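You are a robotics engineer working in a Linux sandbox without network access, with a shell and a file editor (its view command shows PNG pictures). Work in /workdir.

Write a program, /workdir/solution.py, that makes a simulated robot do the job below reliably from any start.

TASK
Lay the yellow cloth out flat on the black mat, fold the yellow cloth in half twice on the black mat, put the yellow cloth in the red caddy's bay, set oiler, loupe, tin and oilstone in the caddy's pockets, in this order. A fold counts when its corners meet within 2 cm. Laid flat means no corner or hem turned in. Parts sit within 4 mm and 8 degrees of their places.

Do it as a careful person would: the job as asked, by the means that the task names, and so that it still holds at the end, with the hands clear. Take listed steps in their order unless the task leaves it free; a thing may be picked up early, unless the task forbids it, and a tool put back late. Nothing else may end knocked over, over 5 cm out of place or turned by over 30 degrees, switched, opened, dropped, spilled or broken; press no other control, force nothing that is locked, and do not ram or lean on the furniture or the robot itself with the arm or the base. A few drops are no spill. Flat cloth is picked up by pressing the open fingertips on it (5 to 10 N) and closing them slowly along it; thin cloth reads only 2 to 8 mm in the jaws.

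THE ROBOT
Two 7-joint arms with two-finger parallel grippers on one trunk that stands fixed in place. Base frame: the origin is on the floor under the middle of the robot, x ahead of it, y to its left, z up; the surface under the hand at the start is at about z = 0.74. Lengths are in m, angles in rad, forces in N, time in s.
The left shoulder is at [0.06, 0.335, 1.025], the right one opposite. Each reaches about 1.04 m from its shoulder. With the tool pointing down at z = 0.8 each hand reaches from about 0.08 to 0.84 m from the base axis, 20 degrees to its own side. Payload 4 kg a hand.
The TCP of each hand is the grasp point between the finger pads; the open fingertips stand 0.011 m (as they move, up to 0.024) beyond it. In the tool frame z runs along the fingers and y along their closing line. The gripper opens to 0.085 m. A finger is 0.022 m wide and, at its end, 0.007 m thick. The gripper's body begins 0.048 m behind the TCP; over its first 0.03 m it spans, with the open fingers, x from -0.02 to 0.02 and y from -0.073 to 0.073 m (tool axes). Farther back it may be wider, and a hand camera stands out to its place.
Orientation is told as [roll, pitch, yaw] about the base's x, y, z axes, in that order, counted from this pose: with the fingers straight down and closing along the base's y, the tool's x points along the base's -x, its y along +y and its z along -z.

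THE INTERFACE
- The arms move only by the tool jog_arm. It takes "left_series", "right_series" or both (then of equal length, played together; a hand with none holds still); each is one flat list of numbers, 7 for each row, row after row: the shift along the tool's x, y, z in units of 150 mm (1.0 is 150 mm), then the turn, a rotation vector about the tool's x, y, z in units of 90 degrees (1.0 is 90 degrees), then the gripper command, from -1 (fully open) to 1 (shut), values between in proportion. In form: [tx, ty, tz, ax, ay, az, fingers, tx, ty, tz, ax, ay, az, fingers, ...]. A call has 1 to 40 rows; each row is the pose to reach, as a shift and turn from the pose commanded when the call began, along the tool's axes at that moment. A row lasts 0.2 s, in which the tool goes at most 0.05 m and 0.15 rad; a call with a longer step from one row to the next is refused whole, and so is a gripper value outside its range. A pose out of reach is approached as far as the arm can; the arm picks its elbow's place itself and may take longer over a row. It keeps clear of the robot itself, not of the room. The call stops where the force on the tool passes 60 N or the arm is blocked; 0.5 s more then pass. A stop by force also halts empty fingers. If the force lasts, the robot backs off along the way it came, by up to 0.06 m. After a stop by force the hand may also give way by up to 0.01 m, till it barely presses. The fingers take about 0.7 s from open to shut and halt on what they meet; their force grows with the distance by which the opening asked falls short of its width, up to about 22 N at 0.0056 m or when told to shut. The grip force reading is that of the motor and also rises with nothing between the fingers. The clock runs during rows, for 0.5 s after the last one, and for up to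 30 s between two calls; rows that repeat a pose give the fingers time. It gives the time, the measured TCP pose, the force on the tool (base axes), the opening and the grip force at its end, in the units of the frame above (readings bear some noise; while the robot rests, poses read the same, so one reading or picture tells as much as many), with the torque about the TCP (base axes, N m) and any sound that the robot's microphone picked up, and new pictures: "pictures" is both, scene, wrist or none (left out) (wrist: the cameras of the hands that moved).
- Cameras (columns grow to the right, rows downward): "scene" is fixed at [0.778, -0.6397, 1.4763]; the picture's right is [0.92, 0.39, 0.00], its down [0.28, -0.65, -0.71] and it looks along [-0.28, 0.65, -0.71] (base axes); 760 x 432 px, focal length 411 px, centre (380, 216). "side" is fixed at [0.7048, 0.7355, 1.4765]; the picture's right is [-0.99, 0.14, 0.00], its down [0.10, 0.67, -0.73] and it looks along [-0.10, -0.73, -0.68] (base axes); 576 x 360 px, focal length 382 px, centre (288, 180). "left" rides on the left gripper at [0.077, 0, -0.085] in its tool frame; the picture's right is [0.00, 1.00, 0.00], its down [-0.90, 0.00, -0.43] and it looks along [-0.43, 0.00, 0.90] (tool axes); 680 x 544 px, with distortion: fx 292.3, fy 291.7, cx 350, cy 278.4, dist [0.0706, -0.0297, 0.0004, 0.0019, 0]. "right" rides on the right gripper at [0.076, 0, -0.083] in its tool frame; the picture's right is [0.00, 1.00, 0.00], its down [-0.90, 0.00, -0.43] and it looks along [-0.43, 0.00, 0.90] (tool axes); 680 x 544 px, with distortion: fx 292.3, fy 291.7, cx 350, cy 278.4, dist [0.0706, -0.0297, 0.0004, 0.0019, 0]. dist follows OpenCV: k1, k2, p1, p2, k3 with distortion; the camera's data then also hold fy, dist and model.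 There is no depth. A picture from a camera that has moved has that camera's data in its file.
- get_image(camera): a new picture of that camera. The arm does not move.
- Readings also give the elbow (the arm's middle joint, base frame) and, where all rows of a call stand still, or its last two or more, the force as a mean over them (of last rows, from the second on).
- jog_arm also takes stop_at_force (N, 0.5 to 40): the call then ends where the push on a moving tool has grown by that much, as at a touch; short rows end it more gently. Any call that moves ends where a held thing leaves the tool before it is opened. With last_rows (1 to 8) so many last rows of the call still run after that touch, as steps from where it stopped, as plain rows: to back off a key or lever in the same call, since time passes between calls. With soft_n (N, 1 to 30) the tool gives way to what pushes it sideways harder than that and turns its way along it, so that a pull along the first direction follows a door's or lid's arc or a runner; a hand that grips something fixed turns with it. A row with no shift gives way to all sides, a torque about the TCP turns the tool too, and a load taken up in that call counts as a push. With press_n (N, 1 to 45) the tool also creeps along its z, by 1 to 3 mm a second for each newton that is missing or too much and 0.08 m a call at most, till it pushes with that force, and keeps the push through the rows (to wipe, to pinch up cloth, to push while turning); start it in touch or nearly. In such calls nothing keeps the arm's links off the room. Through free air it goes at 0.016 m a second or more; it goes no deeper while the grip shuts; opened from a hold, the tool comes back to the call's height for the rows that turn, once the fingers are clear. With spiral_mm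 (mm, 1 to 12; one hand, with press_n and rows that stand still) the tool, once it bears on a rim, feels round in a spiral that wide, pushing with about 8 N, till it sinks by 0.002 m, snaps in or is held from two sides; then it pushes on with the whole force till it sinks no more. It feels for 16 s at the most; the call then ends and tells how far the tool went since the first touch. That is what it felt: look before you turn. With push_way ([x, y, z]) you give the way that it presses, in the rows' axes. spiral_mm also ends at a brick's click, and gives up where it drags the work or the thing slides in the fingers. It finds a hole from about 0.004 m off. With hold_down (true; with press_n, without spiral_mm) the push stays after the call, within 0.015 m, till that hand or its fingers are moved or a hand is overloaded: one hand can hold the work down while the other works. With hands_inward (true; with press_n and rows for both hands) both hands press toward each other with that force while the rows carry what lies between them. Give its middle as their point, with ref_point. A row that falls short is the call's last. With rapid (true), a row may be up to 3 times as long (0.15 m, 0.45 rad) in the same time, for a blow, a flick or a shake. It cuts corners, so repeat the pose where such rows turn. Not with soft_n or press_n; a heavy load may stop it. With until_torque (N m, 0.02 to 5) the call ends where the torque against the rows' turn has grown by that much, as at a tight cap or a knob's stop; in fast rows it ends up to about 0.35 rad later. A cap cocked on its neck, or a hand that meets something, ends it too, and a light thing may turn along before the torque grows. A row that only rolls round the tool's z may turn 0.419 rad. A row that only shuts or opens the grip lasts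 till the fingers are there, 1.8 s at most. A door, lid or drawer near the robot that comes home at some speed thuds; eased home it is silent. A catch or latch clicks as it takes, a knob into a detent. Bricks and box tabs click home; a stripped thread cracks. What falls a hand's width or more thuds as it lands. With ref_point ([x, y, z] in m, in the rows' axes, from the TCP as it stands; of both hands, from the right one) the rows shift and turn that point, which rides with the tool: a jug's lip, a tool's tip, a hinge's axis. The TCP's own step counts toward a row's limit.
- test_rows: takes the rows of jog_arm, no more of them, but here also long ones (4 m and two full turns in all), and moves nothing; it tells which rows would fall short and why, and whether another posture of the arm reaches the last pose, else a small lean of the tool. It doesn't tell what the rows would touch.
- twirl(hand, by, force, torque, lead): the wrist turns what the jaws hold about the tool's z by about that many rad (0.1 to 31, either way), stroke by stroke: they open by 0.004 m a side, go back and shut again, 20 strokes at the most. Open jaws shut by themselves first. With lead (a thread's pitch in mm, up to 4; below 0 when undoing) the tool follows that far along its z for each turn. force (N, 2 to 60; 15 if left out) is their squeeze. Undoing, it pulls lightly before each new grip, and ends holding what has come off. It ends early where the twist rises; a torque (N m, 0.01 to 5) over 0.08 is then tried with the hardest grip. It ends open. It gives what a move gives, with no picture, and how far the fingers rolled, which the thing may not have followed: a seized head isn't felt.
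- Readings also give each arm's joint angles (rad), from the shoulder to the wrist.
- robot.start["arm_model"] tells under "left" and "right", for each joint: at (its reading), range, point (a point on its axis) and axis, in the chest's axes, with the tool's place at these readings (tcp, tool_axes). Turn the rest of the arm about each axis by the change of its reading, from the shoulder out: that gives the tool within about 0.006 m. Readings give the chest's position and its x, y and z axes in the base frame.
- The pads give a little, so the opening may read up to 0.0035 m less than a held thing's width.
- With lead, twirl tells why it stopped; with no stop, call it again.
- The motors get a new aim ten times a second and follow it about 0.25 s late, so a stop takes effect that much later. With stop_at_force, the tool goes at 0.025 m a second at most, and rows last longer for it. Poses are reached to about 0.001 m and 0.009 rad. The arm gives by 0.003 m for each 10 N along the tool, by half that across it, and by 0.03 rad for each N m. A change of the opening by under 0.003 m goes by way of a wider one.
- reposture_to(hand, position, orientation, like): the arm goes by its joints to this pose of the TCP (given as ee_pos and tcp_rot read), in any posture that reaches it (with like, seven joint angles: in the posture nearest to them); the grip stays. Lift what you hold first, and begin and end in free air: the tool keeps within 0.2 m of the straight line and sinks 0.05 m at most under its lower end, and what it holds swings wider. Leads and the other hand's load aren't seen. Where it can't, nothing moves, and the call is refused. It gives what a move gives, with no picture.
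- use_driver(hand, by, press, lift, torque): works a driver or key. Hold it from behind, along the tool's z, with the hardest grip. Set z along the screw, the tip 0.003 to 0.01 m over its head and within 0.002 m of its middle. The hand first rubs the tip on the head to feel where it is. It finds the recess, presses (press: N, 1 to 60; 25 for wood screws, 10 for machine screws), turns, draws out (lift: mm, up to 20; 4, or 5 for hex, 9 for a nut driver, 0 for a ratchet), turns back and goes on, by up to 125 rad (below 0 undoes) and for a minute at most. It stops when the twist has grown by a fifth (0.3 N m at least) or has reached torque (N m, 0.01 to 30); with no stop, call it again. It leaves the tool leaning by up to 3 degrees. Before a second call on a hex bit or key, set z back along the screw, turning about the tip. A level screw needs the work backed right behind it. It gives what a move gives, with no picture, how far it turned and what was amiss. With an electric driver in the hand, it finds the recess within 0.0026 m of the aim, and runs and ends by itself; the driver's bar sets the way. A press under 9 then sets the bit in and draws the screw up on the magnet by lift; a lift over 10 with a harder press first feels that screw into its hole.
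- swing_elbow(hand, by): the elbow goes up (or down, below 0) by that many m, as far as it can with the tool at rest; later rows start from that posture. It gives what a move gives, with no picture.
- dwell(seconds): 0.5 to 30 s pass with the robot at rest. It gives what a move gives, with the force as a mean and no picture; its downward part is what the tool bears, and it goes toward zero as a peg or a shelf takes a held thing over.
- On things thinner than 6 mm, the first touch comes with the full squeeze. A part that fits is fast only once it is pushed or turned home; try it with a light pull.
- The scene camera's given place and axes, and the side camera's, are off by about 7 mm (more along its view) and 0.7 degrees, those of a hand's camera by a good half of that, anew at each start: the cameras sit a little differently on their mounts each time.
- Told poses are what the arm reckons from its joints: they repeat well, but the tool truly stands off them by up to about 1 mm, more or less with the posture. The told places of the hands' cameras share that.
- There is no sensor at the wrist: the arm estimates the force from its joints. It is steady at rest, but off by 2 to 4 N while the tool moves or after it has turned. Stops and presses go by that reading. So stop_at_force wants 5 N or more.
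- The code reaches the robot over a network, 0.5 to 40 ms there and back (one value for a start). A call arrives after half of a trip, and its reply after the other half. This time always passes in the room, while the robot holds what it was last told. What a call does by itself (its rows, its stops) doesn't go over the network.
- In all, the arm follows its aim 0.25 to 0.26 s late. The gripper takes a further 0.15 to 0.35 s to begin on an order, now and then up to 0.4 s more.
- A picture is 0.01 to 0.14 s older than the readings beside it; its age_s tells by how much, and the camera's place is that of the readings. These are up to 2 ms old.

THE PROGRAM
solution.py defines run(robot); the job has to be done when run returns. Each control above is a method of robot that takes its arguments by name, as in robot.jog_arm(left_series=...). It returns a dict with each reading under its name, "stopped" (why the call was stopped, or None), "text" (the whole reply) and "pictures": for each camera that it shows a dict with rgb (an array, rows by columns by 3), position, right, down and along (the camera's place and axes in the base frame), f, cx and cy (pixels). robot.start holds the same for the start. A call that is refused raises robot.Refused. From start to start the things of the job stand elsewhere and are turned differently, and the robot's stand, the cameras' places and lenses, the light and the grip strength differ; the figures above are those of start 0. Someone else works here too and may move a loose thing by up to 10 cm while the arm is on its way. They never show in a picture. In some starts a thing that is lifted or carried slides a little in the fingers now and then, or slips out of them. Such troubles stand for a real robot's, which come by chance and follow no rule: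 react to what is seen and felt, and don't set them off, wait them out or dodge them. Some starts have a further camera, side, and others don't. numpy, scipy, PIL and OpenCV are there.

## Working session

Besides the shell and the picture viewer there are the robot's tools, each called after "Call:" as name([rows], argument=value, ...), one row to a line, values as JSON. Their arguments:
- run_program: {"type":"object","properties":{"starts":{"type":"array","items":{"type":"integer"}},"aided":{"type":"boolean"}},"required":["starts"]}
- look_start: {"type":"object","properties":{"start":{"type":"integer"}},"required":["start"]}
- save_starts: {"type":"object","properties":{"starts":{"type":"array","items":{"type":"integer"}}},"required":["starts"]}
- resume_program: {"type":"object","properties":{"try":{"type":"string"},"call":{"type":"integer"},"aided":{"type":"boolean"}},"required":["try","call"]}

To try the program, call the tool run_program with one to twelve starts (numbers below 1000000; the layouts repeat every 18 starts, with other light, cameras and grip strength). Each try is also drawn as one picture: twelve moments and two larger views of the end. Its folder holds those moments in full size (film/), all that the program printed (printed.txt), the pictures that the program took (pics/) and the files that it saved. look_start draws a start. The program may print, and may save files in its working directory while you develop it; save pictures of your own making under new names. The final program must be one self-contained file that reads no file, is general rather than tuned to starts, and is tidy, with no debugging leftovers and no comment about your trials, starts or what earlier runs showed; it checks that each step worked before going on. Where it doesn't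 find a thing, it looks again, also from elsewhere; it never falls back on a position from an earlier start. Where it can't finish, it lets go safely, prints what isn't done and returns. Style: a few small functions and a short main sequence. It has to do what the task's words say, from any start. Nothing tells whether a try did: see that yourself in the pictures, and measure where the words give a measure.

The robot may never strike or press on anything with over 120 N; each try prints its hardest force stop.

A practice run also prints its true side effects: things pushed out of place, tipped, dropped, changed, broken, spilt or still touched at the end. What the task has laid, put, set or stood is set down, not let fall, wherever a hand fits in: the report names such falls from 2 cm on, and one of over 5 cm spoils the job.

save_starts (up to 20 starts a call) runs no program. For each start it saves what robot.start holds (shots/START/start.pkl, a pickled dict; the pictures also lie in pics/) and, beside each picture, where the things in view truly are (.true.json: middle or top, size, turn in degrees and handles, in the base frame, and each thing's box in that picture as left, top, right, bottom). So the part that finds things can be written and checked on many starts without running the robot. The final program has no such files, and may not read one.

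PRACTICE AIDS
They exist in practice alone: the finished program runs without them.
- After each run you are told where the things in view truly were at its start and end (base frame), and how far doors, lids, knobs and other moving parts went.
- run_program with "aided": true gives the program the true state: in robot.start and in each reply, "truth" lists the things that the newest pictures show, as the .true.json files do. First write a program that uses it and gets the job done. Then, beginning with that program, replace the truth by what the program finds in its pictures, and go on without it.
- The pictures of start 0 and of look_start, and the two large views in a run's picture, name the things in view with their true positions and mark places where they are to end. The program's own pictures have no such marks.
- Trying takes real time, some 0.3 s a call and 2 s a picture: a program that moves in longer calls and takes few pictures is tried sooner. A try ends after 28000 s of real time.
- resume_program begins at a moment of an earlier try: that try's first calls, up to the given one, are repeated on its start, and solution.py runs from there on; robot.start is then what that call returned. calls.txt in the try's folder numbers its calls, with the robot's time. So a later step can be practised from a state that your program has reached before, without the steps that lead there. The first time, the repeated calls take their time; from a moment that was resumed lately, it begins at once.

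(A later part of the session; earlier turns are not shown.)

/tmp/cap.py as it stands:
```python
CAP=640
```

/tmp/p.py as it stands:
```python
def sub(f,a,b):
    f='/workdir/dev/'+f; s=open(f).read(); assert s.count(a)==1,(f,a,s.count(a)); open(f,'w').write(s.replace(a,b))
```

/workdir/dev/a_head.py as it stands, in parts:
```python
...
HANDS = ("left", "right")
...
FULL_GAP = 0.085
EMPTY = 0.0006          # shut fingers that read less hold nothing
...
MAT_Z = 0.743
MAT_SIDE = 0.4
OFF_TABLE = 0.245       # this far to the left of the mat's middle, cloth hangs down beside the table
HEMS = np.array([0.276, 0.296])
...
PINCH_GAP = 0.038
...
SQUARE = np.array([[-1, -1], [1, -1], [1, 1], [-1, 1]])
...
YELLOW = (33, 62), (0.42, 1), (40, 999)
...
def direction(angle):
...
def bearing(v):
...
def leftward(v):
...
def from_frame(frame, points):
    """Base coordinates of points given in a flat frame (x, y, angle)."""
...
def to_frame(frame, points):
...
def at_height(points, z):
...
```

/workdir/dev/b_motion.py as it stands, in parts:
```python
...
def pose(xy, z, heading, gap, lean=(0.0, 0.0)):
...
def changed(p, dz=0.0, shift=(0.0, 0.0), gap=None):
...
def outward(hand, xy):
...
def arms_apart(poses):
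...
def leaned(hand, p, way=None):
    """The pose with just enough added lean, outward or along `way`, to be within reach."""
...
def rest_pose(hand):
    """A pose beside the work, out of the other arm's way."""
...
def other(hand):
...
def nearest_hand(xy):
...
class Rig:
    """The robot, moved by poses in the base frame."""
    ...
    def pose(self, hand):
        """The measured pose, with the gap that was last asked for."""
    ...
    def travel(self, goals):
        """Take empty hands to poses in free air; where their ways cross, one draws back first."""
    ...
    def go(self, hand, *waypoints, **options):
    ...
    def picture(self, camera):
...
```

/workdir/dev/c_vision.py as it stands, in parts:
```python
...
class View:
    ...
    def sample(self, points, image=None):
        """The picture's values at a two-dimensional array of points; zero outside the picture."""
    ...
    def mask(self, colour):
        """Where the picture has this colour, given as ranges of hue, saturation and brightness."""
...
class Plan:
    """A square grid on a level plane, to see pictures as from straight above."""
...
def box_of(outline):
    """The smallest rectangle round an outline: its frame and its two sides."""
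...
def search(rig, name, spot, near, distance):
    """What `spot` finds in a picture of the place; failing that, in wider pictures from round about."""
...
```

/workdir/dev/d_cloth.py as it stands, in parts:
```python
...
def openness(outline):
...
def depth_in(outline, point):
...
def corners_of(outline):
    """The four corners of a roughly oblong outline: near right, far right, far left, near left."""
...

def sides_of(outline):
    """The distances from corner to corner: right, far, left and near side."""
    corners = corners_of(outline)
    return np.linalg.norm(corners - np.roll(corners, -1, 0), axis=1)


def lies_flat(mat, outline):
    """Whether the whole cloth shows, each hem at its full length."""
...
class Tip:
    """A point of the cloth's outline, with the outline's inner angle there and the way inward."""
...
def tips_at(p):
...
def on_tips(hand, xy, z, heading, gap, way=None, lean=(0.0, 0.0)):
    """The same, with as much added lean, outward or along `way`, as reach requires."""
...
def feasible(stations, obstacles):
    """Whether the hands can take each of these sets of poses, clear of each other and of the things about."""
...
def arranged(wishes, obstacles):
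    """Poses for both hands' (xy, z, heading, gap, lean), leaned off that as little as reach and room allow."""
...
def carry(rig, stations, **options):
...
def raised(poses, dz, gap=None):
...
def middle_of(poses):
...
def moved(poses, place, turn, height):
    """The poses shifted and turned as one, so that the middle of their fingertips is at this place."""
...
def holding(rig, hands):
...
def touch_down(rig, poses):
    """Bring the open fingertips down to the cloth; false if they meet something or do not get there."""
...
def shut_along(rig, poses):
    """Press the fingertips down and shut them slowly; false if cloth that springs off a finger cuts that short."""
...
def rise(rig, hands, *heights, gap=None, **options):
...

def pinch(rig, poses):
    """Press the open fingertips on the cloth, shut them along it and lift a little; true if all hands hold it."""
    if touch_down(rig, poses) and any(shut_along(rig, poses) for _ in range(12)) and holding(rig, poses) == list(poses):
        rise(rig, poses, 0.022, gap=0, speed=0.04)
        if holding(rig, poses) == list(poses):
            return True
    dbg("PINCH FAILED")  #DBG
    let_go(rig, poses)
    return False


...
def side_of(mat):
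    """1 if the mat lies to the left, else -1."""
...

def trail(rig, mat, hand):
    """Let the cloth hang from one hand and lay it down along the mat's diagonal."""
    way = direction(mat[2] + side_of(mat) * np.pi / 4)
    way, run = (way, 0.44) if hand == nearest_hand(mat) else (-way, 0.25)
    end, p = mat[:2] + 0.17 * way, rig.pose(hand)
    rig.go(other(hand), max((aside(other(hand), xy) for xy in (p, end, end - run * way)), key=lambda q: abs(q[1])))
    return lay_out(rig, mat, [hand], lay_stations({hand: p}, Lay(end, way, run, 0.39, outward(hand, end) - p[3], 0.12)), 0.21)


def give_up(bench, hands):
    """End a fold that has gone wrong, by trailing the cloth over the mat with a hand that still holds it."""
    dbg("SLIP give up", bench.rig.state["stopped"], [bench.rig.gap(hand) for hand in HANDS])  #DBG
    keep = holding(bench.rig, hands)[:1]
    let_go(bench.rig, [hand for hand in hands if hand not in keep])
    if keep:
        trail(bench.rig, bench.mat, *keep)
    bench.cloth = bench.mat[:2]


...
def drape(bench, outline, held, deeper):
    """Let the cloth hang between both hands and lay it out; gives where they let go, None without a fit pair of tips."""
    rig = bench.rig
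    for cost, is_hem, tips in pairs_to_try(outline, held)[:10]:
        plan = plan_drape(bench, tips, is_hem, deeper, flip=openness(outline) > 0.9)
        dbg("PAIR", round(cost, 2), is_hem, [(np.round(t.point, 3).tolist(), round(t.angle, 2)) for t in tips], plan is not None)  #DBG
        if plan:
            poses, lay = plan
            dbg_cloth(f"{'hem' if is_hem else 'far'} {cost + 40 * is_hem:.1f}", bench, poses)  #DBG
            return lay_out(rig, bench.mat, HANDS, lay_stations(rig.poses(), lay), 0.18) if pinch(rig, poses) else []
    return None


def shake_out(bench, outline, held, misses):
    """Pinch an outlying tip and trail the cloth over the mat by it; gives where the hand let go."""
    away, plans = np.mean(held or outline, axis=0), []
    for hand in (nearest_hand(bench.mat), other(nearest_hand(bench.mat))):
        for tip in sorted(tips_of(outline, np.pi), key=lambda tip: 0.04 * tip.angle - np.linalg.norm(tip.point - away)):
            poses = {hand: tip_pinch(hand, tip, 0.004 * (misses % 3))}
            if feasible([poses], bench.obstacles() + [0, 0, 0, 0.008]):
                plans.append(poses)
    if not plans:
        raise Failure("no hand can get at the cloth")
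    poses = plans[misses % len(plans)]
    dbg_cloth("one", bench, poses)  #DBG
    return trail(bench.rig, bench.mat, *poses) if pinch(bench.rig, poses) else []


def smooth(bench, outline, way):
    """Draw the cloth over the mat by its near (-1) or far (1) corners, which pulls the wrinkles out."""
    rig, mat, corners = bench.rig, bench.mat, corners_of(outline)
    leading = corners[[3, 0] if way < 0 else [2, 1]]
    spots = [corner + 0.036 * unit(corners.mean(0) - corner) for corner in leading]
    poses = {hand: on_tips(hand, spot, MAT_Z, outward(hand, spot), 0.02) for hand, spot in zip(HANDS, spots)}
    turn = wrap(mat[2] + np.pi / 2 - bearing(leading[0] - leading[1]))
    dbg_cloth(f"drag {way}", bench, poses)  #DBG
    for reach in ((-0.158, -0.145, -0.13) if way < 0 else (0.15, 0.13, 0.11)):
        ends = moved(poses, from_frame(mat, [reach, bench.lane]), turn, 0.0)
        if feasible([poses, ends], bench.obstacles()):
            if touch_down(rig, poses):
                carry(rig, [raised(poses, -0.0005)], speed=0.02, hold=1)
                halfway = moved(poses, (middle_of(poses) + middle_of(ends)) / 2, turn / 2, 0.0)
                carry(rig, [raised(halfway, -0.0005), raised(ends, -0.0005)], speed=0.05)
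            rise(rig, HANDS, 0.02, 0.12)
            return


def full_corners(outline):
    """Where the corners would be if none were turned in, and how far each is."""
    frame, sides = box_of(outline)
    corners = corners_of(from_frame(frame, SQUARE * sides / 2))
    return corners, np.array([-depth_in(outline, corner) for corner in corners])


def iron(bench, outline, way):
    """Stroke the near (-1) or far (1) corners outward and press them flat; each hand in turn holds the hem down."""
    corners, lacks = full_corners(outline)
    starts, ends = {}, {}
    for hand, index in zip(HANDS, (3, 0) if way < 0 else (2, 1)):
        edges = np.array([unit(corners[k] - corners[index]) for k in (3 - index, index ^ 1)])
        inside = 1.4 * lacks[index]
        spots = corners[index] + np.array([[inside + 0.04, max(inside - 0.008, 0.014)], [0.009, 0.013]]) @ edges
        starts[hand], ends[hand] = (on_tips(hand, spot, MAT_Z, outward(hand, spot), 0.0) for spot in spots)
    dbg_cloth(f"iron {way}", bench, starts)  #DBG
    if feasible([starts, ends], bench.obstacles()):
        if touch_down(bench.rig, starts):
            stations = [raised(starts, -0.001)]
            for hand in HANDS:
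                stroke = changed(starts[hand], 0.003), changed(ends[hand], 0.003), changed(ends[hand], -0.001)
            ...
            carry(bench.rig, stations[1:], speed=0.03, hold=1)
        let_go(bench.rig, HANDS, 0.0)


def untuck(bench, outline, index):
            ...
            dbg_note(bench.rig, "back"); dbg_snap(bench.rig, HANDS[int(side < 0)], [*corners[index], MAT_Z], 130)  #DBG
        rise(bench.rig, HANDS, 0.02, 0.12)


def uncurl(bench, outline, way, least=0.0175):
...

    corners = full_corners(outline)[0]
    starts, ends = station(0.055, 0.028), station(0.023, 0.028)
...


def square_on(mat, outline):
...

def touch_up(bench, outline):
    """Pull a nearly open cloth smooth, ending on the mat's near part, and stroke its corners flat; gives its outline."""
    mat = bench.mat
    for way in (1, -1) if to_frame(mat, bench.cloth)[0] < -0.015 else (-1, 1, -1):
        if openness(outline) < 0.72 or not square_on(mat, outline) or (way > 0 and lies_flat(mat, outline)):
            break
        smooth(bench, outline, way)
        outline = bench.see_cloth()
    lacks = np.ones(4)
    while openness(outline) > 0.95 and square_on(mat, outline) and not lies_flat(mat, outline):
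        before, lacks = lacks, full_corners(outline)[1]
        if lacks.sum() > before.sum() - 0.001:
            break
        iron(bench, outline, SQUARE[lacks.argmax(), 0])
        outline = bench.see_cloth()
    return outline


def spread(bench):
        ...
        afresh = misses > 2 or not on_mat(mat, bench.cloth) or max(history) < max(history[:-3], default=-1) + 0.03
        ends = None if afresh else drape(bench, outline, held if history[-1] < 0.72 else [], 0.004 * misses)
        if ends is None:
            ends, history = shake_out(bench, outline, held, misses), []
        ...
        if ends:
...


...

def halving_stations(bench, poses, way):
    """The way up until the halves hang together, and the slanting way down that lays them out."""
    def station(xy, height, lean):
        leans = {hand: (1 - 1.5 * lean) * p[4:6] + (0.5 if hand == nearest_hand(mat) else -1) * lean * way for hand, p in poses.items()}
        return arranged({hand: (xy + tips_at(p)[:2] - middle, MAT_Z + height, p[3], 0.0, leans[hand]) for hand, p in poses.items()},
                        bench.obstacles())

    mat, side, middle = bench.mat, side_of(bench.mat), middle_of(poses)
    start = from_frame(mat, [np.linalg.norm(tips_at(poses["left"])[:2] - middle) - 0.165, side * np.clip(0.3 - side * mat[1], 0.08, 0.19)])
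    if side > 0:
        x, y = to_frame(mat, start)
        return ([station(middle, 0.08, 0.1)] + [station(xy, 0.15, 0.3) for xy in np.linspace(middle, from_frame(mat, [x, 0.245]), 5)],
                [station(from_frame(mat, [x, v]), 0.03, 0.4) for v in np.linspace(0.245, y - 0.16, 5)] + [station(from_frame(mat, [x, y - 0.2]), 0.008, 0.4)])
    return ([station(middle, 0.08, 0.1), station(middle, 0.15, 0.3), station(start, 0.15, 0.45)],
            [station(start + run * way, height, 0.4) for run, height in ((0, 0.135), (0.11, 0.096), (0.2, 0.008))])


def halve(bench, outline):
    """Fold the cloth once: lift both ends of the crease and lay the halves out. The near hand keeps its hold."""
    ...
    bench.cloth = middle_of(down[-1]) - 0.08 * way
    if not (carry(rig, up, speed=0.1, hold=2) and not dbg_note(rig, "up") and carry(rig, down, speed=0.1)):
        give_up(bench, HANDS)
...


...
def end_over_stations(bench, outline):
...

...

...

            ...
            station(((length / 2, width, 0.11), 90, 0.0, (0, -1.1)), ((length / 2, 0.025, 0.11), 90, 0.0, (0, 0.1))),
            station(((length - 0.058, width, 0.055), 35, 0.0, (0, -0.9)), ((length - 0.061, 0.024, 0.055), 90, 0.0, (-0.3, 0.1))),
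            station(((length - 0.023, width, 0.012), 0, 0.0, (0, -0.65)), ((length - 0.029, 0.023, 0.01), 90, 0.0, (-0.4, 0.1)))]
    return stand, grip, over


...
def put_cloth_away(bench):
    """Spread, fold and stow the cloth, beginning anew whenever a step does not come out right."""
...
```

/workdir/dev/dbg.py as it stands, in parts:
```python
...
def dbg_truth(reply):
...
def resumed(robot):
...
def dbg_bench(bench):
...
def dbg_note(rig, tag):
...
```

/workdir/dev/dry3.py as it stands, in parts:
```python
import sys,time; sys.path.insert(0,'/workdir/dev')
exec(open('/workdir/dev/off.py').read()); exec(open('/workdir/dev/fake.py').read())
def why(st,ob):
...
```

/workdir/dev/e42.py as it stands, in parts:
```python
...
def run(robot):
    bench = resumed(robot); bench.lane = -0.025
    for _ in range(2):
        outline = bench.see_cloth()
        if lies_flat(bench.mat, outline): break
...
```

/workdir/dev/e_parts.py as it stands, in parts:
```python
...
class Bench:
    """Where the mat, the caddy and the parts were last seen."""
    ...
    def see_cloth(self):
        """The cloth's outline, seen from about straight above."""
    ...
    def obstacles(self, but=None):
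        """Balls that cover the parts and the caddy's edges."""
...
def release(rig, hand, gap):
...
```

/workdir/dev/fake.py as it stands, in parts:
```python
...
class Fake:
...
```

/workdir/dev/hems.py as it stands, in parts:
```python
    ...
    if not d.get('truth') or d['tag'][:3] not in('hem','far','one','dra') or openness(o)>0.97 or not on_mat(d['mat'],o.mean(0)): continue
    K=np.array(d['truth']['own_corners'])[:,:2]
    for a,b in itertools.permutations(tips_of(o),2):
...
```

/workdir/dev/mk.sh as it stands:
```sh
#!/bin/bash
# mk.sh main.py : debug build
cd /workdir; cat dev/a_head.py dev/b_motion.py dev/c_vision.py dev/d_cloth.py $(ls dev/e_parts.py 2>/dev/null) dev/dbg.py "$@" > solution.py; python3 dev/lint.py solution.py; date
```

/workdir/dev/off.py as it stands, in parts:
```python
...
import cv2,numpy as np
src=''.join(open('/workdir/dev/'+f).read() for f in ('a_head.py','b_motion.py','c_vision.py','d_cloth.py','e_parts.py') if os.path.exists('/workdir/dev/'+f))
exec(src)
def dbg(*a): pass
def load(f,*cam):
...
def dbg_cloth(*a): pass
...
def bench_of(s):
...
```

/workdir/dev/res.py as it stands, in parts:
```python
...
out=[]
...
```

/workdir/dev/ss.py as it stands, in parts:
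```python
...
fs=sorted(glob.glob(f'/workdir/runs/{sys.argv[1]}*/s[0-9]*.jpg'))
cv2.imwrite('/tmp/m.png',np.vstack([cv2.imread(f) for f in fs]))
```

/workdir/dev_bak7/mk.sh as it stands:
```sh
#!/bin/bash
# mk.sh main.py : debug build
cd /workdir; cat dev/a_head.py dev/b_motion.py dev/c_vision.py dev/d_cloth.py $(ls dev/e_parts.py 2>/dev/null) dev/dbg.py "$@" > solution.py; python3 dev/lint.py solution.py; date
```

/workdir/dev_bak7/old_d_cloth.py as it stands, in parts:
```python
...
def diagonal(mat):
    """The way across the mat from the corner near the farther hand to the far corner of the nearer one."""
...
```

```bash
cd /workdir; cp -r dev dev_bak8; python3 - <<'E'
exec(open('/tmp/p.py').read())
import re
F='/workdir/dev/d_cloth.py'
def fn(s,name):
    return re.search(r'^def %s\(.*?(?=^def |^# ---)'%name,s,re.S|re.M)[0]
def put(name,text,F=F):
    s=open(F).read(); open(F,'w').write(s.replace(fn(s,name),text.lstrip('\n')+('\n\n' if text else '')))
open('/tmp/p.py','a').write('''
import re
def fn(s,name):
    return re.search(r'^def %s\\(.*?(?=^def |^# ---|^class |\\Z)'%name,s,re.S|re.M)[0]
def put(name,text,F='d_cloth.py'):
    F='/workdir/dev/'+F; s=open(F).read(); open(F,'w').write(s.replace(fn(s,name),text.lstrip('\\n')+('\\n\\n' if text else '')))
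''')
put('untuck',''); put('uncurl','')
put('pinch','''
def pinch(bench, poses):
    """Press the open fingertips on the cloth, shut them along it and lift a little; true if all hands hold it."""
    rig = bench.rig
    if touch_down(rig, poses) and any(shut_along(rig, poses) for _ in range(12)) and holding(rig, poses) == list(poses):
        rise(rig, poses, 0.022, gap=0, speed=0.04)
        if holding(rig, poses) == list(poses):
            return True
    dbg("PINCH FAILED")  #DBG
    let_go(bench, poses)
    return False
''')
put('let_go','''
def let_go(bench, hands, gap=PINCH_GAP):
    """Open and rise, leaving the cloth behind; gives the places of the fingertips."""
    rig, poses = bench.rig, bench.rig.poses(hands)
    shut = {hand: rig.gap(hand) for hand in hands if rig.grip[hand] == 0}
    gap = max([gap] + [thickness + 0.008 for thickness in shut.values()])
    carry(rig, [raised(poses, 0, gap)])
    top = raised(poses, 0.12)
    if len(top) == 2 and arms_apart(top) < 0.005:
        top = arranged({hand: (tips_at(p), tips_at(p)[2], p[3], gap, poses[hand][4:6]) for hand, p in top.items()}, bench.obstacles())
    carry(rig, [raised(poses, 0.015, gap), raised(poses, 0.035, gap), raised(top, 0, gap)])
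    for hand, thickness in shut.items():
        if thickness < 2 * EMPTY and clings(rig, hand):
            strip_off(bench, hand)
    return [tips_at(p)[:2] for p in poses.values()]


def clings(rig, hand):
    """Whether cloth stays at the open fingertips, however high they go."""
    for _ in range(3):
        view, tips = rig.picture(hand), tips_at(rig.pose(hand))
        share = view.sample(Plan(tips, 0.025, tips[2] - 0.01, 0.005).points, view.mask(YELLOW)).mean()
        dbg("CLINGS?", hand, share)  #DBG
        if share < 0.15:
            return False
        rise(rig, [hand], 0.14)
    return True


def strip_off(bench, hand):
    """Lay down cloth that clings to a finger, hold it there with the other hand and draw the finger away."""
    def station(height, helper_height):
        return arranged({hand: (end, MAT_Z + height, outward(hand, end), PINCH_GAP, 0),
                         helper: (bench.mat[:2], MAT_Z + helper_height, outward(helper, bench.mat), PINCH_GAP, 0)}, bench.obstacles())

    dbg("SLIP SNAG", hand)  #DBG
    rig, helper, (end,) = bench.rig, other(hand), trail(bench, hand)
    carry(rig, [station(0.12, 0.15), station(0.12, 0.04)], speed=0.15)
    rig.go(helper, station(0.12, -0.003)[helper], stop_at_force=8)
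    dbg_note(rig, "pressed")  #DBG
    rig.go(hand, station(0.34, 0)[hand], speed=0.1)
    dbg_note(rig, "pulled")  #DBG
    rise(rig, [helper], 0.02, 0.12)
    bench.cloth = bench.mat[:2]
''')
put('lay_out','''
def lay_out(bench, hands, stations, speed):
    """Lay the held cloth down and let go; a hand that is left holding it alone trails it over the mat."""
    rig, (up, down) = bench.rig, stations
    if not (carry(rig, up, speed=speed, hold=2) and carry(rig, down, speed=speed)):
        dbg("SLIP", rig.state["stopped"])  #DBG
        if len(hands) == 2 and len(holding(rig, hands)) == 1:
            return trail(bench, *holding(rig, hands))
    return let_go(bench, hands)
''')
sub('d_cloth.py','''def trail(rig, mat, hand):
    """Let the cloth hang from one hand and lay it down along the mat's diagonal."""
''','''def trail(bench, hand):
    """Let the cloth hang from one hand and lay it down along the mat's diagonal."""
    rig, mat = bench.rig, bench.mat
''')
s=open(F).read()
for a,b in (('lay_out(rig, mat, [hand]','lay_out(bench, [hand]'),('lay_out(rig, bench.mat,','lay_out(bench,'),('trail(bench.rig, bench.mat,','trail(bench,'),('pinch(rig, poses)','pinch(bench, poses)'),('pinch(bench.rig, poses)','pinch(bench, poses)'),
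  ('let_go(bench.rig, HANDS, 0.0)','rise(bench.rig, HANDS, 0.02, 0.12)'),('let_go(bench.rig,','let_go(bench,'),('let_go(rig,','let_go(bench,')):
    assert a in s,a
    s=s.replace(a,b)
open(F,'w').write(s)
put('smooth','''
def smooth(bench, outline, way):
    """Draw the cloth over the mat by its near (-1) or far (1) corners, which pulls the wrinkles out.

    If one of them is turned in, it is first slid out over the mat's side and back: the edge peels out what is tucked under.
    """
    def station(shift):
        return {hand: on_tips(hand, spot + shift, MAT_Z, outward(hand, spot), 0.02) for hand, spot in zip(HANDS, spots)}

    rig, mat, pair = bench.rig, bench.mat, [3, 0] if way < 0 else [2, 1]
    (ideal, lacks), seen = (values[pair] for values in full_corners(outline)), corners_of(outline)[pair]
    side, plans = 1 - 2 * lacks.argmax(), [(seen, 0.026, 0.0)]
    if openness(outline) > 0.93 and lacks.max() > 0.005 and min(tip_angle(outline, seen[lacks.argmax()]), 9) > 1.85:
        over = min(1.4 * lacks.max() + 0.012, 0.05)
        plans.insert(0, (ideal, over + 0.02, side * (MAT_SIDE / 2 + over) - to_frame(mat, ideal[lacks.argmax()])[1]))
    for (corners, inset, swerve), reach in itertools.product(plans, (-0.158, -0.145, -0.13) if way < 0 else (0.15, 0.13, 0.11)):
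        angle = bearing(corners[0] - corners[1]) - np.pi / 2
        spots = [from_frame([*corner, angle], [-0.026 * way, inward * inset]) for corner, inward in zip(corners, (-1, 1))]
        poses = station(0)
        ends = moved(poses, from_frame(mat, [reach, bench.lane]), mat[2] - angle, 0.0)
        halfway = moved(poses, (middle_of(poses) + middle_of(ends)) / 2, (mat[2] - angle) / 2, 0.0)
        stations = [station(swerve * leftward(direction(mat[2]))), poses, halfway, ends]
        if feasible(stations, bench.obstacles()):
            dbg_cloth(f"{'wipe' if swerve else 'drag'} {way}", bench, poses)  #DBG
            if touch_down(rig, poses):
                carry(rig, [raised(poses, -0.0005)], speed=0.02, hold=1)
                carry(rig, [raised(poses, -0.0005) for poses in stations], speed=0.05)
            rise(rig, HANDS, 0.02, 0.12)
            return
''')
E
cat > /tmp/t1.py <<'E'
exec(open('/workdir/dev/off.py').read())
rows=[]
for f in sorted(glob.glob('/workdir/runs/10[012]_*/d*.pkl')):
    P=pickle.load(open(f,'rb')); o=P['outline']
    if openness(o)<.88 or not P['truth']: continue
    K=np.array(P['truth']['own_corners']); ideal,lacks=full_corners(o); seen=corners_of(o)
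    for i in range(4):
        k=K[np.argmin(np.linalg.norm(K[:,:2]-ideal[i],axis=1))]
        j=np.argmin(np.linalg.norm(o-seen[i],axis=1))
        # local ideal corner: meeting of lines fitted 40..90 mm from the corner
        L=[]
        for s in (1,-1):
            a,b=o[(j+s*22)%len(o)],o[(j+s*50)%len(o)]; L.append(np.cross([*a,1],[*b,1]))
        x=np.cross(*L); x=x[:2]/x[2]
        rows.append((f[14:-4].replace('_start','s'),i,openness(o),depth_in(o,k[:2])*1000,lacks[i]*1000,-depth_in(o,x)*1000,min(Tip(o,(j+d)%len(o)).angle for d in range(-8,9)),Tip(o,j,20).angle))
import matplotlib; matplotlib.use('Agg'); import matplotlib.pyplot as plt
R=np.array([r[2:] for r in rows]); fig,ax=plt.subplots(1,4,figsize=(16,4))
for a,c,t in zip(ax,(2,3,4,5),('lack','local','angle8','angle20')): a.scatter(R[:,1].clip(-5,40),R[:,c].clip(-10,40),c=R[:,0],s=9); a.set_title(t); a.grid()
plt.tight_layout(); plt.savefig('/tmp/m.png',dpi=90)
E
python3 /tmp/t1.py
```

```text
Traceback (most recent call last):
  File "/tmp/t1.py", line 16, in <module>
    import matplotlib; matplotlib.use('Agg'); import matplotlib.pyplot as plt
    ^^^^^^^^^^^^^^^^^
ModuleNotFoundError: No module named 'matplotlib'
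```

```bash
cd /workdir; sed -i '/matplotlib/,$d' /tmp/t1.py; cat >> /tmp/t1.py <<'E'
R=np.array([r[2:] for r in rows])
for lo,hi in ((.88,.95),(.95,.99),(.99,1.1)):
  for a,b in ((-99,3),(3,6),(6,10),(10,99)):
    S=R[(R[:,0]>=lo)&(R[:,0]<hi)&(R[:,1]>=a)&(R[:,1]<b)]
    if len(S): print(lo,a,b,len(S),*[f"{t} {np.percentile(S[:,c],[5,50,90,97]).round(1 if c<4 else 2)}" for c,t in zip((2,3,4,5),('lack','local','a8','a20'))])
E
python3 /tmp/t1.py
```

```text
0.88 -99 3 122 lack [ 2.3  9.2 33.  53. ] local [-2.1  3.1  8.9 16. ] a8 [1.3  1.81 2.08 2.27] a20 [1.44 1.68 1.95 2.14]
0.88 3 6 22 lack [ 4.9 13.5 36.3 41.9] local [-3.   5.5 13.7 15.3] a8 [1.61 1.91 2.36 2.51] a20 [1.43 1.76 2.05 2.23]
0.88 6 10 14 lack [ 3.2 15.4 24.5 25.6] local [ 3.3  6.  15.5 21.1] a8 [1.75 1.9  2.36 2.39] a20 [1.64 1.83 2.16 2.29]
0.88 10 99 26 lack [14.8 23.9 40.2 42.4] local [-0.  20.2 23.6 24.1] a8 [1.94 2.27 2.39 2.41] a20 [1.69 2.29 2.36 2.44]
0.95 -99 3 72 lack [ 2.3  5.8 14.2 21.5] local [-0.9  2.6  6.2  9.9] a8 [1.46 1.71 2.02 2.08] a20 [1.52 1.65 1.81 1.9 ]
0.95 3 6 8 lack [ 7.6 11.2 25.5 31.6] local [ 0.9  4.8  9.6 14.3] a8 [1.79 1.98 2.07 2.08] a20 [1.51 1.77 1.95 2.15]
0.95 6 10 11 lack [11.8 17.5 25.  29.6] local [ 5.2 13.  18.7 18.7] a8 [2.08 2.28 2.47 2.47] a20 [1.83 2.03 2.13 2.13]
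0.95 10 99 9 lack [14.7 30.4 34.6 34.7] local [ 0.8 14.4 23.8 24.1] a8 [2.15 2.33 2.37 2.4 ] a20 [1.9  2.04 2.41 2.41]
0.99 -99 3 400 lack [ 2.2  5.4 10.8 14.5] local [-0.6  3.3  7.7 11.9] a8 [1.55 1.79 2.   2.22] a20 [1.55 1.68 1.81 1.96]
0.99 3 6 72 lack [ 4.4  8.5 14.2 15.5] local [ 1.3  5.6 11.3 13.7] a8 [1.7  1.94 2.34 2.42] a20 [1.61 1.76 1.95 2.02]
0.99 6 10 38 lack [ 8.9 14.3 18.5 20.6] local [ 5.4 12.6 16.2 20.6] a8 [2.09 2.29 2.42 2.47] a20 [1.77 2.02 2.18 2.24]
0.99 10 99 30 lack [15.6 20.5 24.7 29.5] local [11.  17.5 21.3 23.5] a8 [2.03 2.35 2.51 2.54] a20 [1.98 2.18 2.35 2.39]
```

```bash
cd /workdir; python3 - <<'E'
exec(open('/tmp/p.py').read())
put('full_corners','')
sub('d_cloth.py','def sides_of(','''def box_corners(outline):
    frame, sides = box_of(outline)
    return corners_of(from_frame(frame, SQUARE * sides / 2))


def hem_corners(outline):
    """Where the hems of a nearly open cloth point to, and how far its corners stay short of that."""
    corners = []
    for seen in corners_of(outline):
        points = at_height(np.roll(outline, -np.linalg.norm(outline - seen, axis=1).argmin(), 0), 1.0)
        x, y, scale = np.cross(np.cross(points[22], points[50]), np.cross(points[-22], points[-50]))
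        corners.append((x / scale, y / scale) if scale > 0.0015 else seen)
    return np.array(corners), np.array([-depth_in(outline, corner) for corner in corners]).clip(0)


def sides_of(''')
s=open('/workdir/dev/d_cloth.py').read().replace('full_corners(outline)[0]','box_corners(outline)').replace('full_corners','hem_corners'); open('/workdir/dev/d_cloth.py','w').write(s)
sub('d_cloth.py','openness(outline) > 0.93 and lacks.max() > 0.005 and min(tip_angle(outline, seen[lacks.argmax()]), 9) > 1.85','openness(outline) > 0.88 and lacks.max() > 0.009')
put('touch_up','''
def touch_up(bench, outline):
    """Pull a nearly open cloth smooth, ending on the mat's near part, and stroke its corners flat; gives its outline."""
    mat, flaws = bench.mat, []
    while openness(outline) > 0.72 and square_on(mat, outline) and (len(flaws) < 2 or flaws[-1] < flaws[-2] - 0.008):
        for way in (1, -1) if to_frame(mat, bench.cloth)[0] < -0.005 else (-1, 1, -1):
            if openness(outline) > 0.72 and square_on(mat, outline) and not (way > 0 and lies_flat(mat, outline)):
                smooth(bench, outline, way)
                outline = bench.see_cloth()
        if openness(outline) > 0.97 and not lies_flat(mat, outline):
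            iron(bench, outline, SQUARE[hem_corners(outline)[1].argmax(), 0])
            outline = bench.see_cloth()
        if openness(outline) < 0.93 or lies_flat(mat, outline):
            break
        flaws.append(2 * HEMS.sum() - sides_of(outline).sum())
    return outline
''')
sub('d_cloth.py','''        ends = None if afresh else drape(bench, outline, held if history[-1] < 0.72 else [], 0.004 * misses)
''','''        other_hem = history[-1] < np.clip(max(history[:-1], default=0) + 0.03, 0.72, 0.95)
        ends = None if afresh else drape(bench, outline, held if other_hem else [], 0.004 * misses)
''')
sub('d_cloth.py','flip=openness(outline) > 0.9)','flip=openness(outline) > 0.95)')
sub('d_cloth.py','''            bench.cloth = np.mean(let_go(bench, HANDS, 0.03), axis=0) - 0.05 * direction(bench.mat[2])
''','''            # The free hand leaves along the strip, which strokes both corners out.
            poses, way = raised(over[-1], 0, 0.011), direction(bench.mat[2])
            carry(rig, [{**poses, free: changed(poses[free], 0, 0.004 * way)}])
            rig.go(free, leaned(free, changed(poses[free], 0, 0.035 * way)), speed=0.04)
            dbg_note(rig, "stroked")  #DBG
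            bench.cloth = np.mean(let_go(bench, HANDS, 0.011), axis=0) - 0.06 * way
''')
sub('d_cloth.py','(length - 0.058, width, 0.055), 35, 0.0, (0, -0.9)), ((length - 0.061,','(length - 0.068, width, 0.055), 35, 0.0, (0, -0.9)), ((length - 0.071,')
sub('d_cloth.py','(length - 0.023, width, 0.012), 0, 0.0, (0, -0.65)), ((length - 0.029,','(length - 0.03, width, 0.012), 0, 0.0, (0, -0.65)), ((length - 0.036,')
E
cat > dev/e43.py <<'E'

@guarded
def run(robot):
    bench = resumed(robot); bench.lane = -0.025; bench.rig.grip = {h: 0.0 for h in HANDS}
    let_go(bench, HANDS)
    bench.see_cloth()
    dbg_cloth("end", bench)
E
python3 dev/res.py 102_start15@85,102_start2@54,102_start0@216; dev/mk.sh /tmp/res.py dev/e43.py
```

```text
UNDEFINED stand_back in put_cloth_away
unused: ['OFF_TABLE', 'put_cloth_away', 'set_part', 'STATES']
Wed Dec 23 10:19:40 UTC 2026
```

Call:
resume_program(try="102_start2", call=54, aided=true)

```text
start 2: the program ran to its end; ended at 140 s after 8 calls; force stops 0; side effects: none; picture: runs/106_start2/film.png
truly, at the start (base frame, m): yellow cloth middle [0.334, -0.142, 0.759], its own corners [[0.244, -0.186, 0.741], [0.286, -0.104, 0.741], [0.374, -0.102, 0.798], [0.284, -0.217, 0.747]], 23% lying open; black mat top [0.67, 0.145, 0.743], turned -90.0 degrees; red caddy's bay top [0.732, -0.21, 0.744], turned -90.0 degrees; black loupe middle [0.393, -0.063, 0.76], turned 61.0 degrees; small oiler middle [0.48, -0.301, 0.799], turned 100.0 degrees; marking blue tin middle [0.507, -0.151, 0.756], turned 82.0 degrees; orange oilstone middle [0.417, -0.225, 0.752], turned -25.0 degrees; red caddy middle [0.7, -0.21, 0.755], turned -90.0 degrees; blue lead middle [0.562, -0.475, 0.746]; blue plug middle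 [0.682, -0.433, 0.751], turned -90.0 degrees; blue plug middle [0.682, -0.517, 0.751], turned -90.0 degrees
truly, at the end (base frame, m): yellow cloth middle [0.701, 0.151, 0.752], its own corners [[0.799, 0.286, 0.769], [0.661, 0.164, 0.744], [0.572, 0.033, 0.746], [0.725, 0.029, 0.748]], 42% lying open; black mat top [0.67, 0.145, 0.743], turned -90.0 degrees; red caddy's bay top [0.732, -0.21, 0.744], turned -90.0 degrees; black loupe middle [0.393, -0.063, 0.76], turned 61.0 degrees; small oiler middle [0.48, -0.301, 0.799], turned 100.0 degrees; marking blue tin middle [0.507, -0.151, 0.756], turned 82.0 degrees; orange oilstone middle [0.417, -0.225, 0.752], turned -25.0 degrees; red caddy middle [0.7, -0.21, 0.755], turned -90.0 degrees; blue lead middle [0.562, -0.475, 0.746]; blue plug middle [0.682, -0.433, 0.751], turned -90.0 degrees
truly, parts that move: door lever turns from 0 (shut) to 40 (open) degrees: -0 at the start, -0 to -0 on the way, -0 at the end
```

```bash
cd /workdir; tail -n +2 runs/106*/log.txt | cut -c1-260
```

```text
  #56 t=133.6 real=227  | l [0.818, 0.266, 0.771, 0.02, 0.167, 0.001] gap=0.0376 F=[2.1, 0.5, 0.4] | r [0.718, 0.037, 0.77, 1.659, -0.03, 0.362] gap=0.038 F=[1.0, -0.4, -1.0]
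  #57 t=135.1 real=231  | l [0.817, 0.268, 0.881, 0.024, 0.223, 0.0] gap=0.0376 F=[0.8, 0.5, 1.7] | r [0.716, 0.036, 0.88, 1.657, 0.025, 0.388] gap=0.038 F=[0.3, -0.8, -1.0]
CLINGS? right 0.2427686
  #59 t=136.3 real=233  | r [0.716, 0.037, 1.02, 1.653, 0.131, 0.443] gap=0.038 F=[0.1, -1.5, -1.7]
CLINGS? right 0.13842975
  #61 t=139.5 real=236  | l [0.635, 0.168, 1.114, -0.281, 0.088, -0.023] gap=0.0852 F=[1.1, -0.9, 0.9] | r [0.451, -0.208, 1.0, 0.322, -0.001, 0.002] gap=0.0848 F=[-0.8, 2.3, -0.3]
CLOTH end [[0.799, 0.286, 0.769], [0.661, 0.164, 0.744], [0.572, 0.033, 0.746], [0.725, 0.029, 0.748]] 0.42 0.778 hems [0.184, 0.158, 0.153, 0.267] spread 0.34 #62
```

```bash
cd /workdir; cat > dev/e43.py <<'E'

@guarded
def run(robot):
    bench = resumed(robot); bench.lane = -0.025; bench.rig.grip = {h: 0.038 for h in HANDS}
    if clings(bench.rig, "right"): strip_off(bench, "right")
    bench.see_cloth()
    dbg_cloth("end", bench)
E
python3 dev/res.py 102_start15@85,102_start2@56,102_start0@216; dev/mk.sh /tmp/res.py dev/e43.py
```

```text
UNDEFINED stand_back in put_cloth_away
unused: ['OFF_TABLE', 'put_cloth_away', 'set_part', 'STATES']
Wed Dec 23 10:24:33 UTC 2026
```

Call:
resume_program(try="102_start2", call=56, aided=true)

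```text
start 2: the program ran to its end; ended at 171 s after 22 calls; force stops 0; side effects: none; picture: runs/107_start2/film.png
truly, at the start (base frame, m): yellow cloth middle [0.334, -0.142, 0.759], its own corners [[0.244, -0.186, 0.741], [0.286, -0.104, 0.741], [0.374, -0.102, 0.798], [0.284, -0.217, 0.747]], 23% lying open; black mat top [0.67, 0.145, 0.743], turned -90.0 degrees; red caddy's bay top [0.732, -0.21, 0.744], turned -90.0 degrees; black loupe middle [0.393, -0.063, 0.76], turned 61.0 degrees; small oiler middle [0.48, -0.301, 0.799], turned 100.0 degrees; marking blue tin middle [0.507, -0.151, 0.756], turned 82.0 degrees; orange oilstone middle [0.417, -0.225, 0.752], turned -25.0 degrees; red caddy middle [0.7, -0.21, 0.755], turned -90.0 degrees; blue lead middle [0.562, -0.475, 0.746]; blue plug middle [0.682, -0.433, 0.751], turned -90.0 degrees; blue plug middle [0.682, -0.517, 0.751], turned -90.0 degrees
truly, at the end (base frame, m): yellow cloth middle [0.76, 0.033, 0.757], its own corners [[0.844, 0.006, 0.744], [0.694, 0.094, 0.746], [0.775, -0.007, 0.744], [0.888, -0.004, 0.741]], 32% lying open; black mat top [0.67, 0.145, 0.743], turned -90.0 degrees; red caddy's bay top [0.732, -0.21, 0.744], turned -90.0 degrees; black loupe middle [0.393, -0.063, 0.76], turned 61.0 degrees; small oiler middle [0.48, -0.301, 0.799], turned 100.0 degrees; marking blue tin middle [0.507, -0.151, 0.756], turned 82.0 degrees; orange oilstone middle [0.417, -0.225, 0.752], turned -25.0 degrees; blue lead middle [0.562, -0.475, 0.746]; blue plug middle [0.682, -0.433, 0.751], turned -90.0 degrees; red caddy middle [0.7, -0.21, 0.755], turned -90.0 degrees; yellow lead middle [0.562, -0.625, 0.746]; yellow plug middle [0.682, -0.583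, 0.751], turned -90.0 degrees
truly, parts that move: door lever turns from 0 (shut) to 40 (open) degrees: -0 at the start, -0 to -0 on the way, -0 at the end
```

```bash
cd /workdir; tail -n +2 runs/107*/log.txt | cut -c1-260; python3 dev/mont.py /tmp/m.png 4 420 runs/106*/pics/00[1-9]*right.png $(ls runs/107*/pics/*.png | grep -v /000)
```

```text
CLINGS? right 0.65340906
  #59 t=136.7 real=41  | r [0.716, 0.038, 1.018, 1.653, 0.145, 0.452] gap=0.038 F=[0.9, -1.2, -2.7]
CLINGS? right 0.5282719
  #61 t=137.9 real=45  | r [0.716, 0.037, 1.158, 1.661, 0.318, 0.552] gap=0.038 F=[0.1, -0.7, -1.7]
CLINGS? right 0.39173877
  #63 t=139.1 real=51  | r [0.716, 0.036, 1.299, 1.661, 0.56, 0.687] gap=0.038 F=[0.7, -1.9, -1.6]
SLIP SNAG right
  #64 t=141.8 real=54  | l [0.449, 0.564, 0.998, 0.526, 0.006, -0.007] gap=0.0852 F=[1.3, 1.0, 1.8]
  #65 t=147.6 real=58  | r [0.713, 0.192, 1.277, 0.628, 0.782, 0.627] gap=0.038 F=[-2.6, 0.2, -0.5]
  #66 t=151.1 real=61  | r [0.55, 0.027, 0.769, 0.638, 0.0, 0.003] gap=0.038 F=[-0.9, 1.1, 0.3]
  #67 t=151.8 real=61  | r [0.55, 0.027, 0.769, 0.638, 0.0, 0.003] gap=0.038 F=[-0.4, 1.4, 0.0]
  #68 t=153.9 real=63  | r [0.55, 0.027, 0.888, 0.638, 0.0, 0.003] gap=0.038 F=[0.3, 1.0, 0.2]
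  #69 t=159.3 real=67  | r [0.55, 0.027, 0.888, 0.636, -0.002, 0.003] gap=0.038 F=[-0.7, 2.7, -0.3] | l [0.672, 0.148, 0.806, -0.299, -0.006, 0.004] gap=0.038 F=[0.4, 0.1, 1.6]
  #70 t=161.5 real=69 {'stop_at_force': 8} | l [0.671, 0.147, 0.766, -0.298, 0.005, -0.001] gap=0.038 F=[-1.9, 1.6, 3.0]
HELD pressed [[672, 147, -1], [550, 27, 121]] [[844, 6, 1], [694, 94, 3], [775, -7, 1], [888, -4, -2]]
  #72 t=164.5 real=72  | r [0.548, 0.028, 1.106, 0.637, 0.027, 0.02] gap=0.038 F=[-0.8, 0.9, -0.4]
HELD pulled [[671, 147, -1], [549, 28, 340]] [[844, 6, 1], [694, 94, 3], [775, -7, 1], [888, -4, -2]]
  #74 t=165.8 real=73  | l [0.67, 0.147, 0.884, -0.298, 0.005, -0.001] gap=0.038 F=[-0.7, -0.8, -2.5]
  #75 t=168.5 real=76  | l [0.629, 0.16, 1.115, -0.301, 0.057, -0.015] gap=0.0852 F=[-1.0, 0.0, -2.0] | r [0.451, -0.213, 1.001, 0.304, 0.006, -0.001] gap=0.0852 F=[-0.7, 1.6, -0.3]
  #77 t=171.0 real=79  | l [0.663, 0.071, 1.107, -0.409, 0.191, -0.085] gap=0.0852 F=[-0.2, 1.0, -2.0] | r [0.45, -0.328, 0.999, 0.016, -0.004, -0.004] gap=0.0852 F=[-1.6, 1.6, -0.3]
CLOTH end [[0.844, 0.006, 0.744], [0.694, 0.094, 0.746], [0.775, -0.007, 0.744], [0.888, -0.004, 0.741]] 0.32 0.793 hems [0.174, 0.129, 0.113, 0.045] spread 0.217 #78[ WARN:0@0.044] global loadsave.cpp:275 findDecoder imread_('runs/106*/pics/00[1-9]*right.png'): can't open/read file: check file path/integrity
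```

View /tmp/m.png

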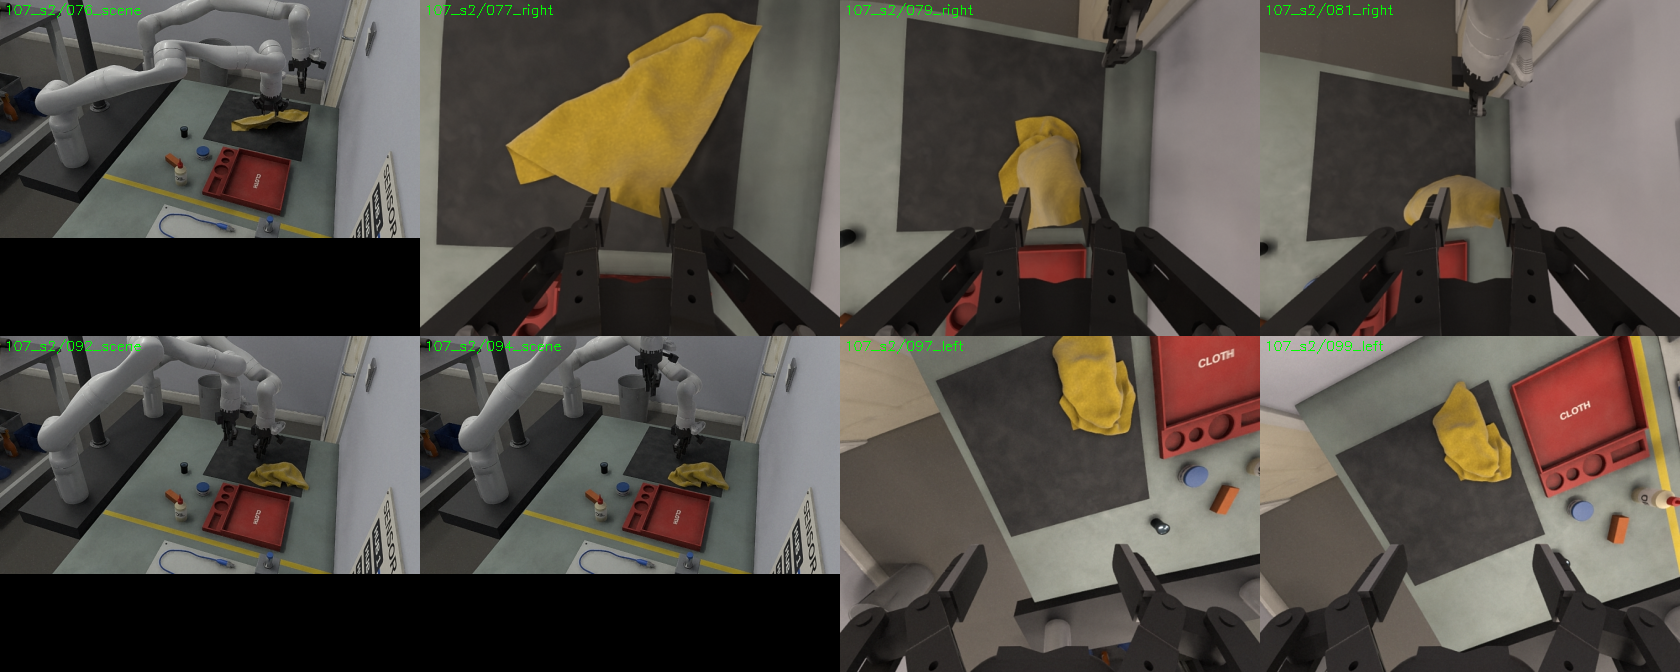

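```bash
cd /workdir; python3 - <<'E'
exec(open('/tmp/p.py').read())
put('strip_off','')
sub('d_cloth.py','''            strip_off(bench, hand)
''','''            dbg("SLIP SNAG")  #DBG
            return trail(bench, hand)
''')
sub('d_cloth.py','if share < 0.15:','if share < 0.2:')
sub('d_cloth.py','''    for _ in range(3):
        view, tips = rig.picture(hand)''','''    for _ in range(2):
        view, tips = rig.picture(hand)''')
put('halving_stations','''
def halving_stations(bench, poses, way):
    """The way up until the halves hang together, and the way that lays them out.

    Where both hands reach past the table's edge, the halves are drawn up over it, which wipes their corners flat.
    """
    def station(xy, height, lean):
        leans = {hand: (1 - 1.5 * lean) * p[4:6] + (0.5 if hand == nearest_hand(mat) else -1) * lean * way for hand, p in poses.items()}
        return arranged({hand: (xy + tips_at(p)[:2] - middle, MAT_Z + height, p[3], 0.0, leans[hand]) for hand, p in poses.items()},
                        bench.obstacles())

    mat, side, middle = bench.mat, side_of(bench.mat), middle_of(poses)
    x, end = np.linalg.norm(tips_at(poses["left"])[:2] - middle) - 0.165, np.clip(0.1 - side * mat[1], -0.12, -0.01)
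    route = [(y, 0.03) for y in np.linspace(OFF_TABLE, end + 0.04, 5)] if side > 0 else [(end + 0.2, 0.135), (end + 0.09, 0.096)]
    route = [(from_frame(mat, [x, side * y]), height) for y, height in route + [(end, 0.008)]]
    return ([station(middle, 0.08, 0.1)] + [station(xy, 0.15, 0.3) for xy in np.linspace(middle, route[0][0], 5)],
            [station(xy, height, 0.4) for xy, height in route])
''')
sub('d_cloth.py',' and not dbg_note(rig, "up")','')
E
cat > dev/e44.py <<'E'

def stand_back(rig):
    for hand in HANDS:
        if rig.pose(hand)[2] < 0.88:
            release(rig, hand, min(rig.gap(hand) + 0.008, FULL_GAP))
    rig.travel({hand: rest_pose(hand) for hand in HANDS})

@guarded
def run(robot):
    rig = Rig(robot)
    dbg_truth(robot.start); _N[0] = 0
    bench = Bench(rig); dbg_bench(bench)
    while rig.state["time"] < CAP - 230:
        put_cloth_away(bench); dbg("DONE", "OK")
E
echo CAP=760 > /tmp/cap.py; dev/mk.sh /tmp/cap.py dev/e44.py; cat dev/dry.py; python3 dev/dry.py 0 6 12 2>&1 | tail -20
cat > /tmp/t2.py <<'E'
exec(open('/workdir/dev/off.py').read()); exec(open('/workdir/dev/fake.py').read())
tags=[]
def dbg_cloth(t,*a): tags.append(t)
def dbg_call(*a): pass
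for f in sorted(glob.glob('/workdir/runs/10[12]_*/d*.pkl')):
    P=pickle.load(open(f,'rb')); o=P['outline']
    if P['tag'][:4] not in ('drag','iron'): continue
    s=int(f.split('start')[1].split('/')[0]); b=bench_of(s); b.rig=Rig(Fake(s%18)); b.lane=-.025*side_of(b.mat); b.rig.heading={h:0.0 for h in HANDS}
    n=len(tags); smooth(b,o,int(P['tag'].split()[1]))
    if len(tags)==n: tags.append('none '+f[14:])
from collections import Counter; print(Counter(tags))
E
python3 /tmp/t2.py
```

```text
unused: ['set_part', 'resumed']
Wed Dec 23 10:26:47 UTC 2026
import sys,time; sys.path.insert(0,'/workdir/dev')
exec(open('/workdir/dev/off.py').read()); exec(open('/workdir/dev/fake.py').read())
exec(open('/tmp/res.py').read())
def dbg_call(rig,rows,first,options):
    for k in range(first,min(first+40,len(next(iter(rows.values()))))):
        ps={**rig.poses(),**{h:r[k] for h,r in rows.items()}}
        W[0]=min(W[0],arms_apart(ps)); W[1]=max(W[1],max(stretch(h,p) for h,p in ps.items())); W[2]=min(W[2],min(clearance(body(h,p),b.obstacles()) for h,p in ps.items()))
        W[3]=max(W[3],max(abs(p[3]-outward(h,arm_joints(h,p)[1])) for h,p in ps.items()))
        W[4]=min(W[4],min((body(h,p)[:,2]-body(h,p)[:,3]-MAT_Z)[[0,1,6,7,10,11]].min() for h,p in ps.items()))
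dbg_note=dbg_snap=dbg_truth=lambda *a:None
box=lambda c,sides: resampled(np.vstack([np.linspace(p,q,200)[:-1] for p,q in zip(c+SQUARE*sides/2,np.roll(c+SQUARE*sides/2,-1,0))]))
def part(f):
    W[:]=[1,0,1,0,1]; t=time.time()
    try: r=f()
    except Failure as e: import traceback; return str(e)+traceback.format_exc().split('\n')[-7]
    return f"{r if r is None or np.size(r)==1 else ''} {np.round(W,3).tolist()} {time.time()-t:.0f}s"
for s in map(int,sys.argv[1:] or range(18)):
    b=bench_of(s); b.rig=Rig(Fake(s)); W=[1,0,1,0,1]; b.rig.travel({h:rest_pose(h) for h in HANDS}); sd=side_of(b.mat)
    r1=part(lambda: halve(b,box(b.mat[:2]+[-0.034,-0.025*sd],HEMS[::-1])))
    b.rig.picture=lambda h:None; spot_cloth=lambda v: box(b.cloth+[0,-0.03*sd],np.array([0.296,0.138]))
    r2=part(lambda: fold_over(b))
    r3=part(lambda: tow(b,box(b.cloth,np.array([0.148,0.14])),b.cloth-[0.08,0],1,0.001))
    print(s,r1,'|',r2,'|',r3,flush=True)
0 True [0.016, 0.728, 0.068, 2.503, 0.034] 1s | True [0.018, 0.718, 0.034, 2.547, 0.023] 1s |  [0.033, 0.715, -0.004, 2.433, 0.022] 1s
6 True [0.014, 0.727, 0.036, 2.478, 0.044] 3s | True [0.019, 0.718, 0.014, 2.508, 0.023] 1s |  [0.033, 0.716, -0.004, 2.457, 0.022] 1s
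12 True [0.011, 0.715, 0.179, 2.266, 0.039] 1s | True [0.019, 0.718, 0.109, 2.307, 0.023] 1s |  [0.042, 0.716, 0.01, 1.707, 0.022] 0s
Counter({'drag -1': 54, 'drag 1': 39, 'wipe -1': 31, 'wipe 1': 26})
```

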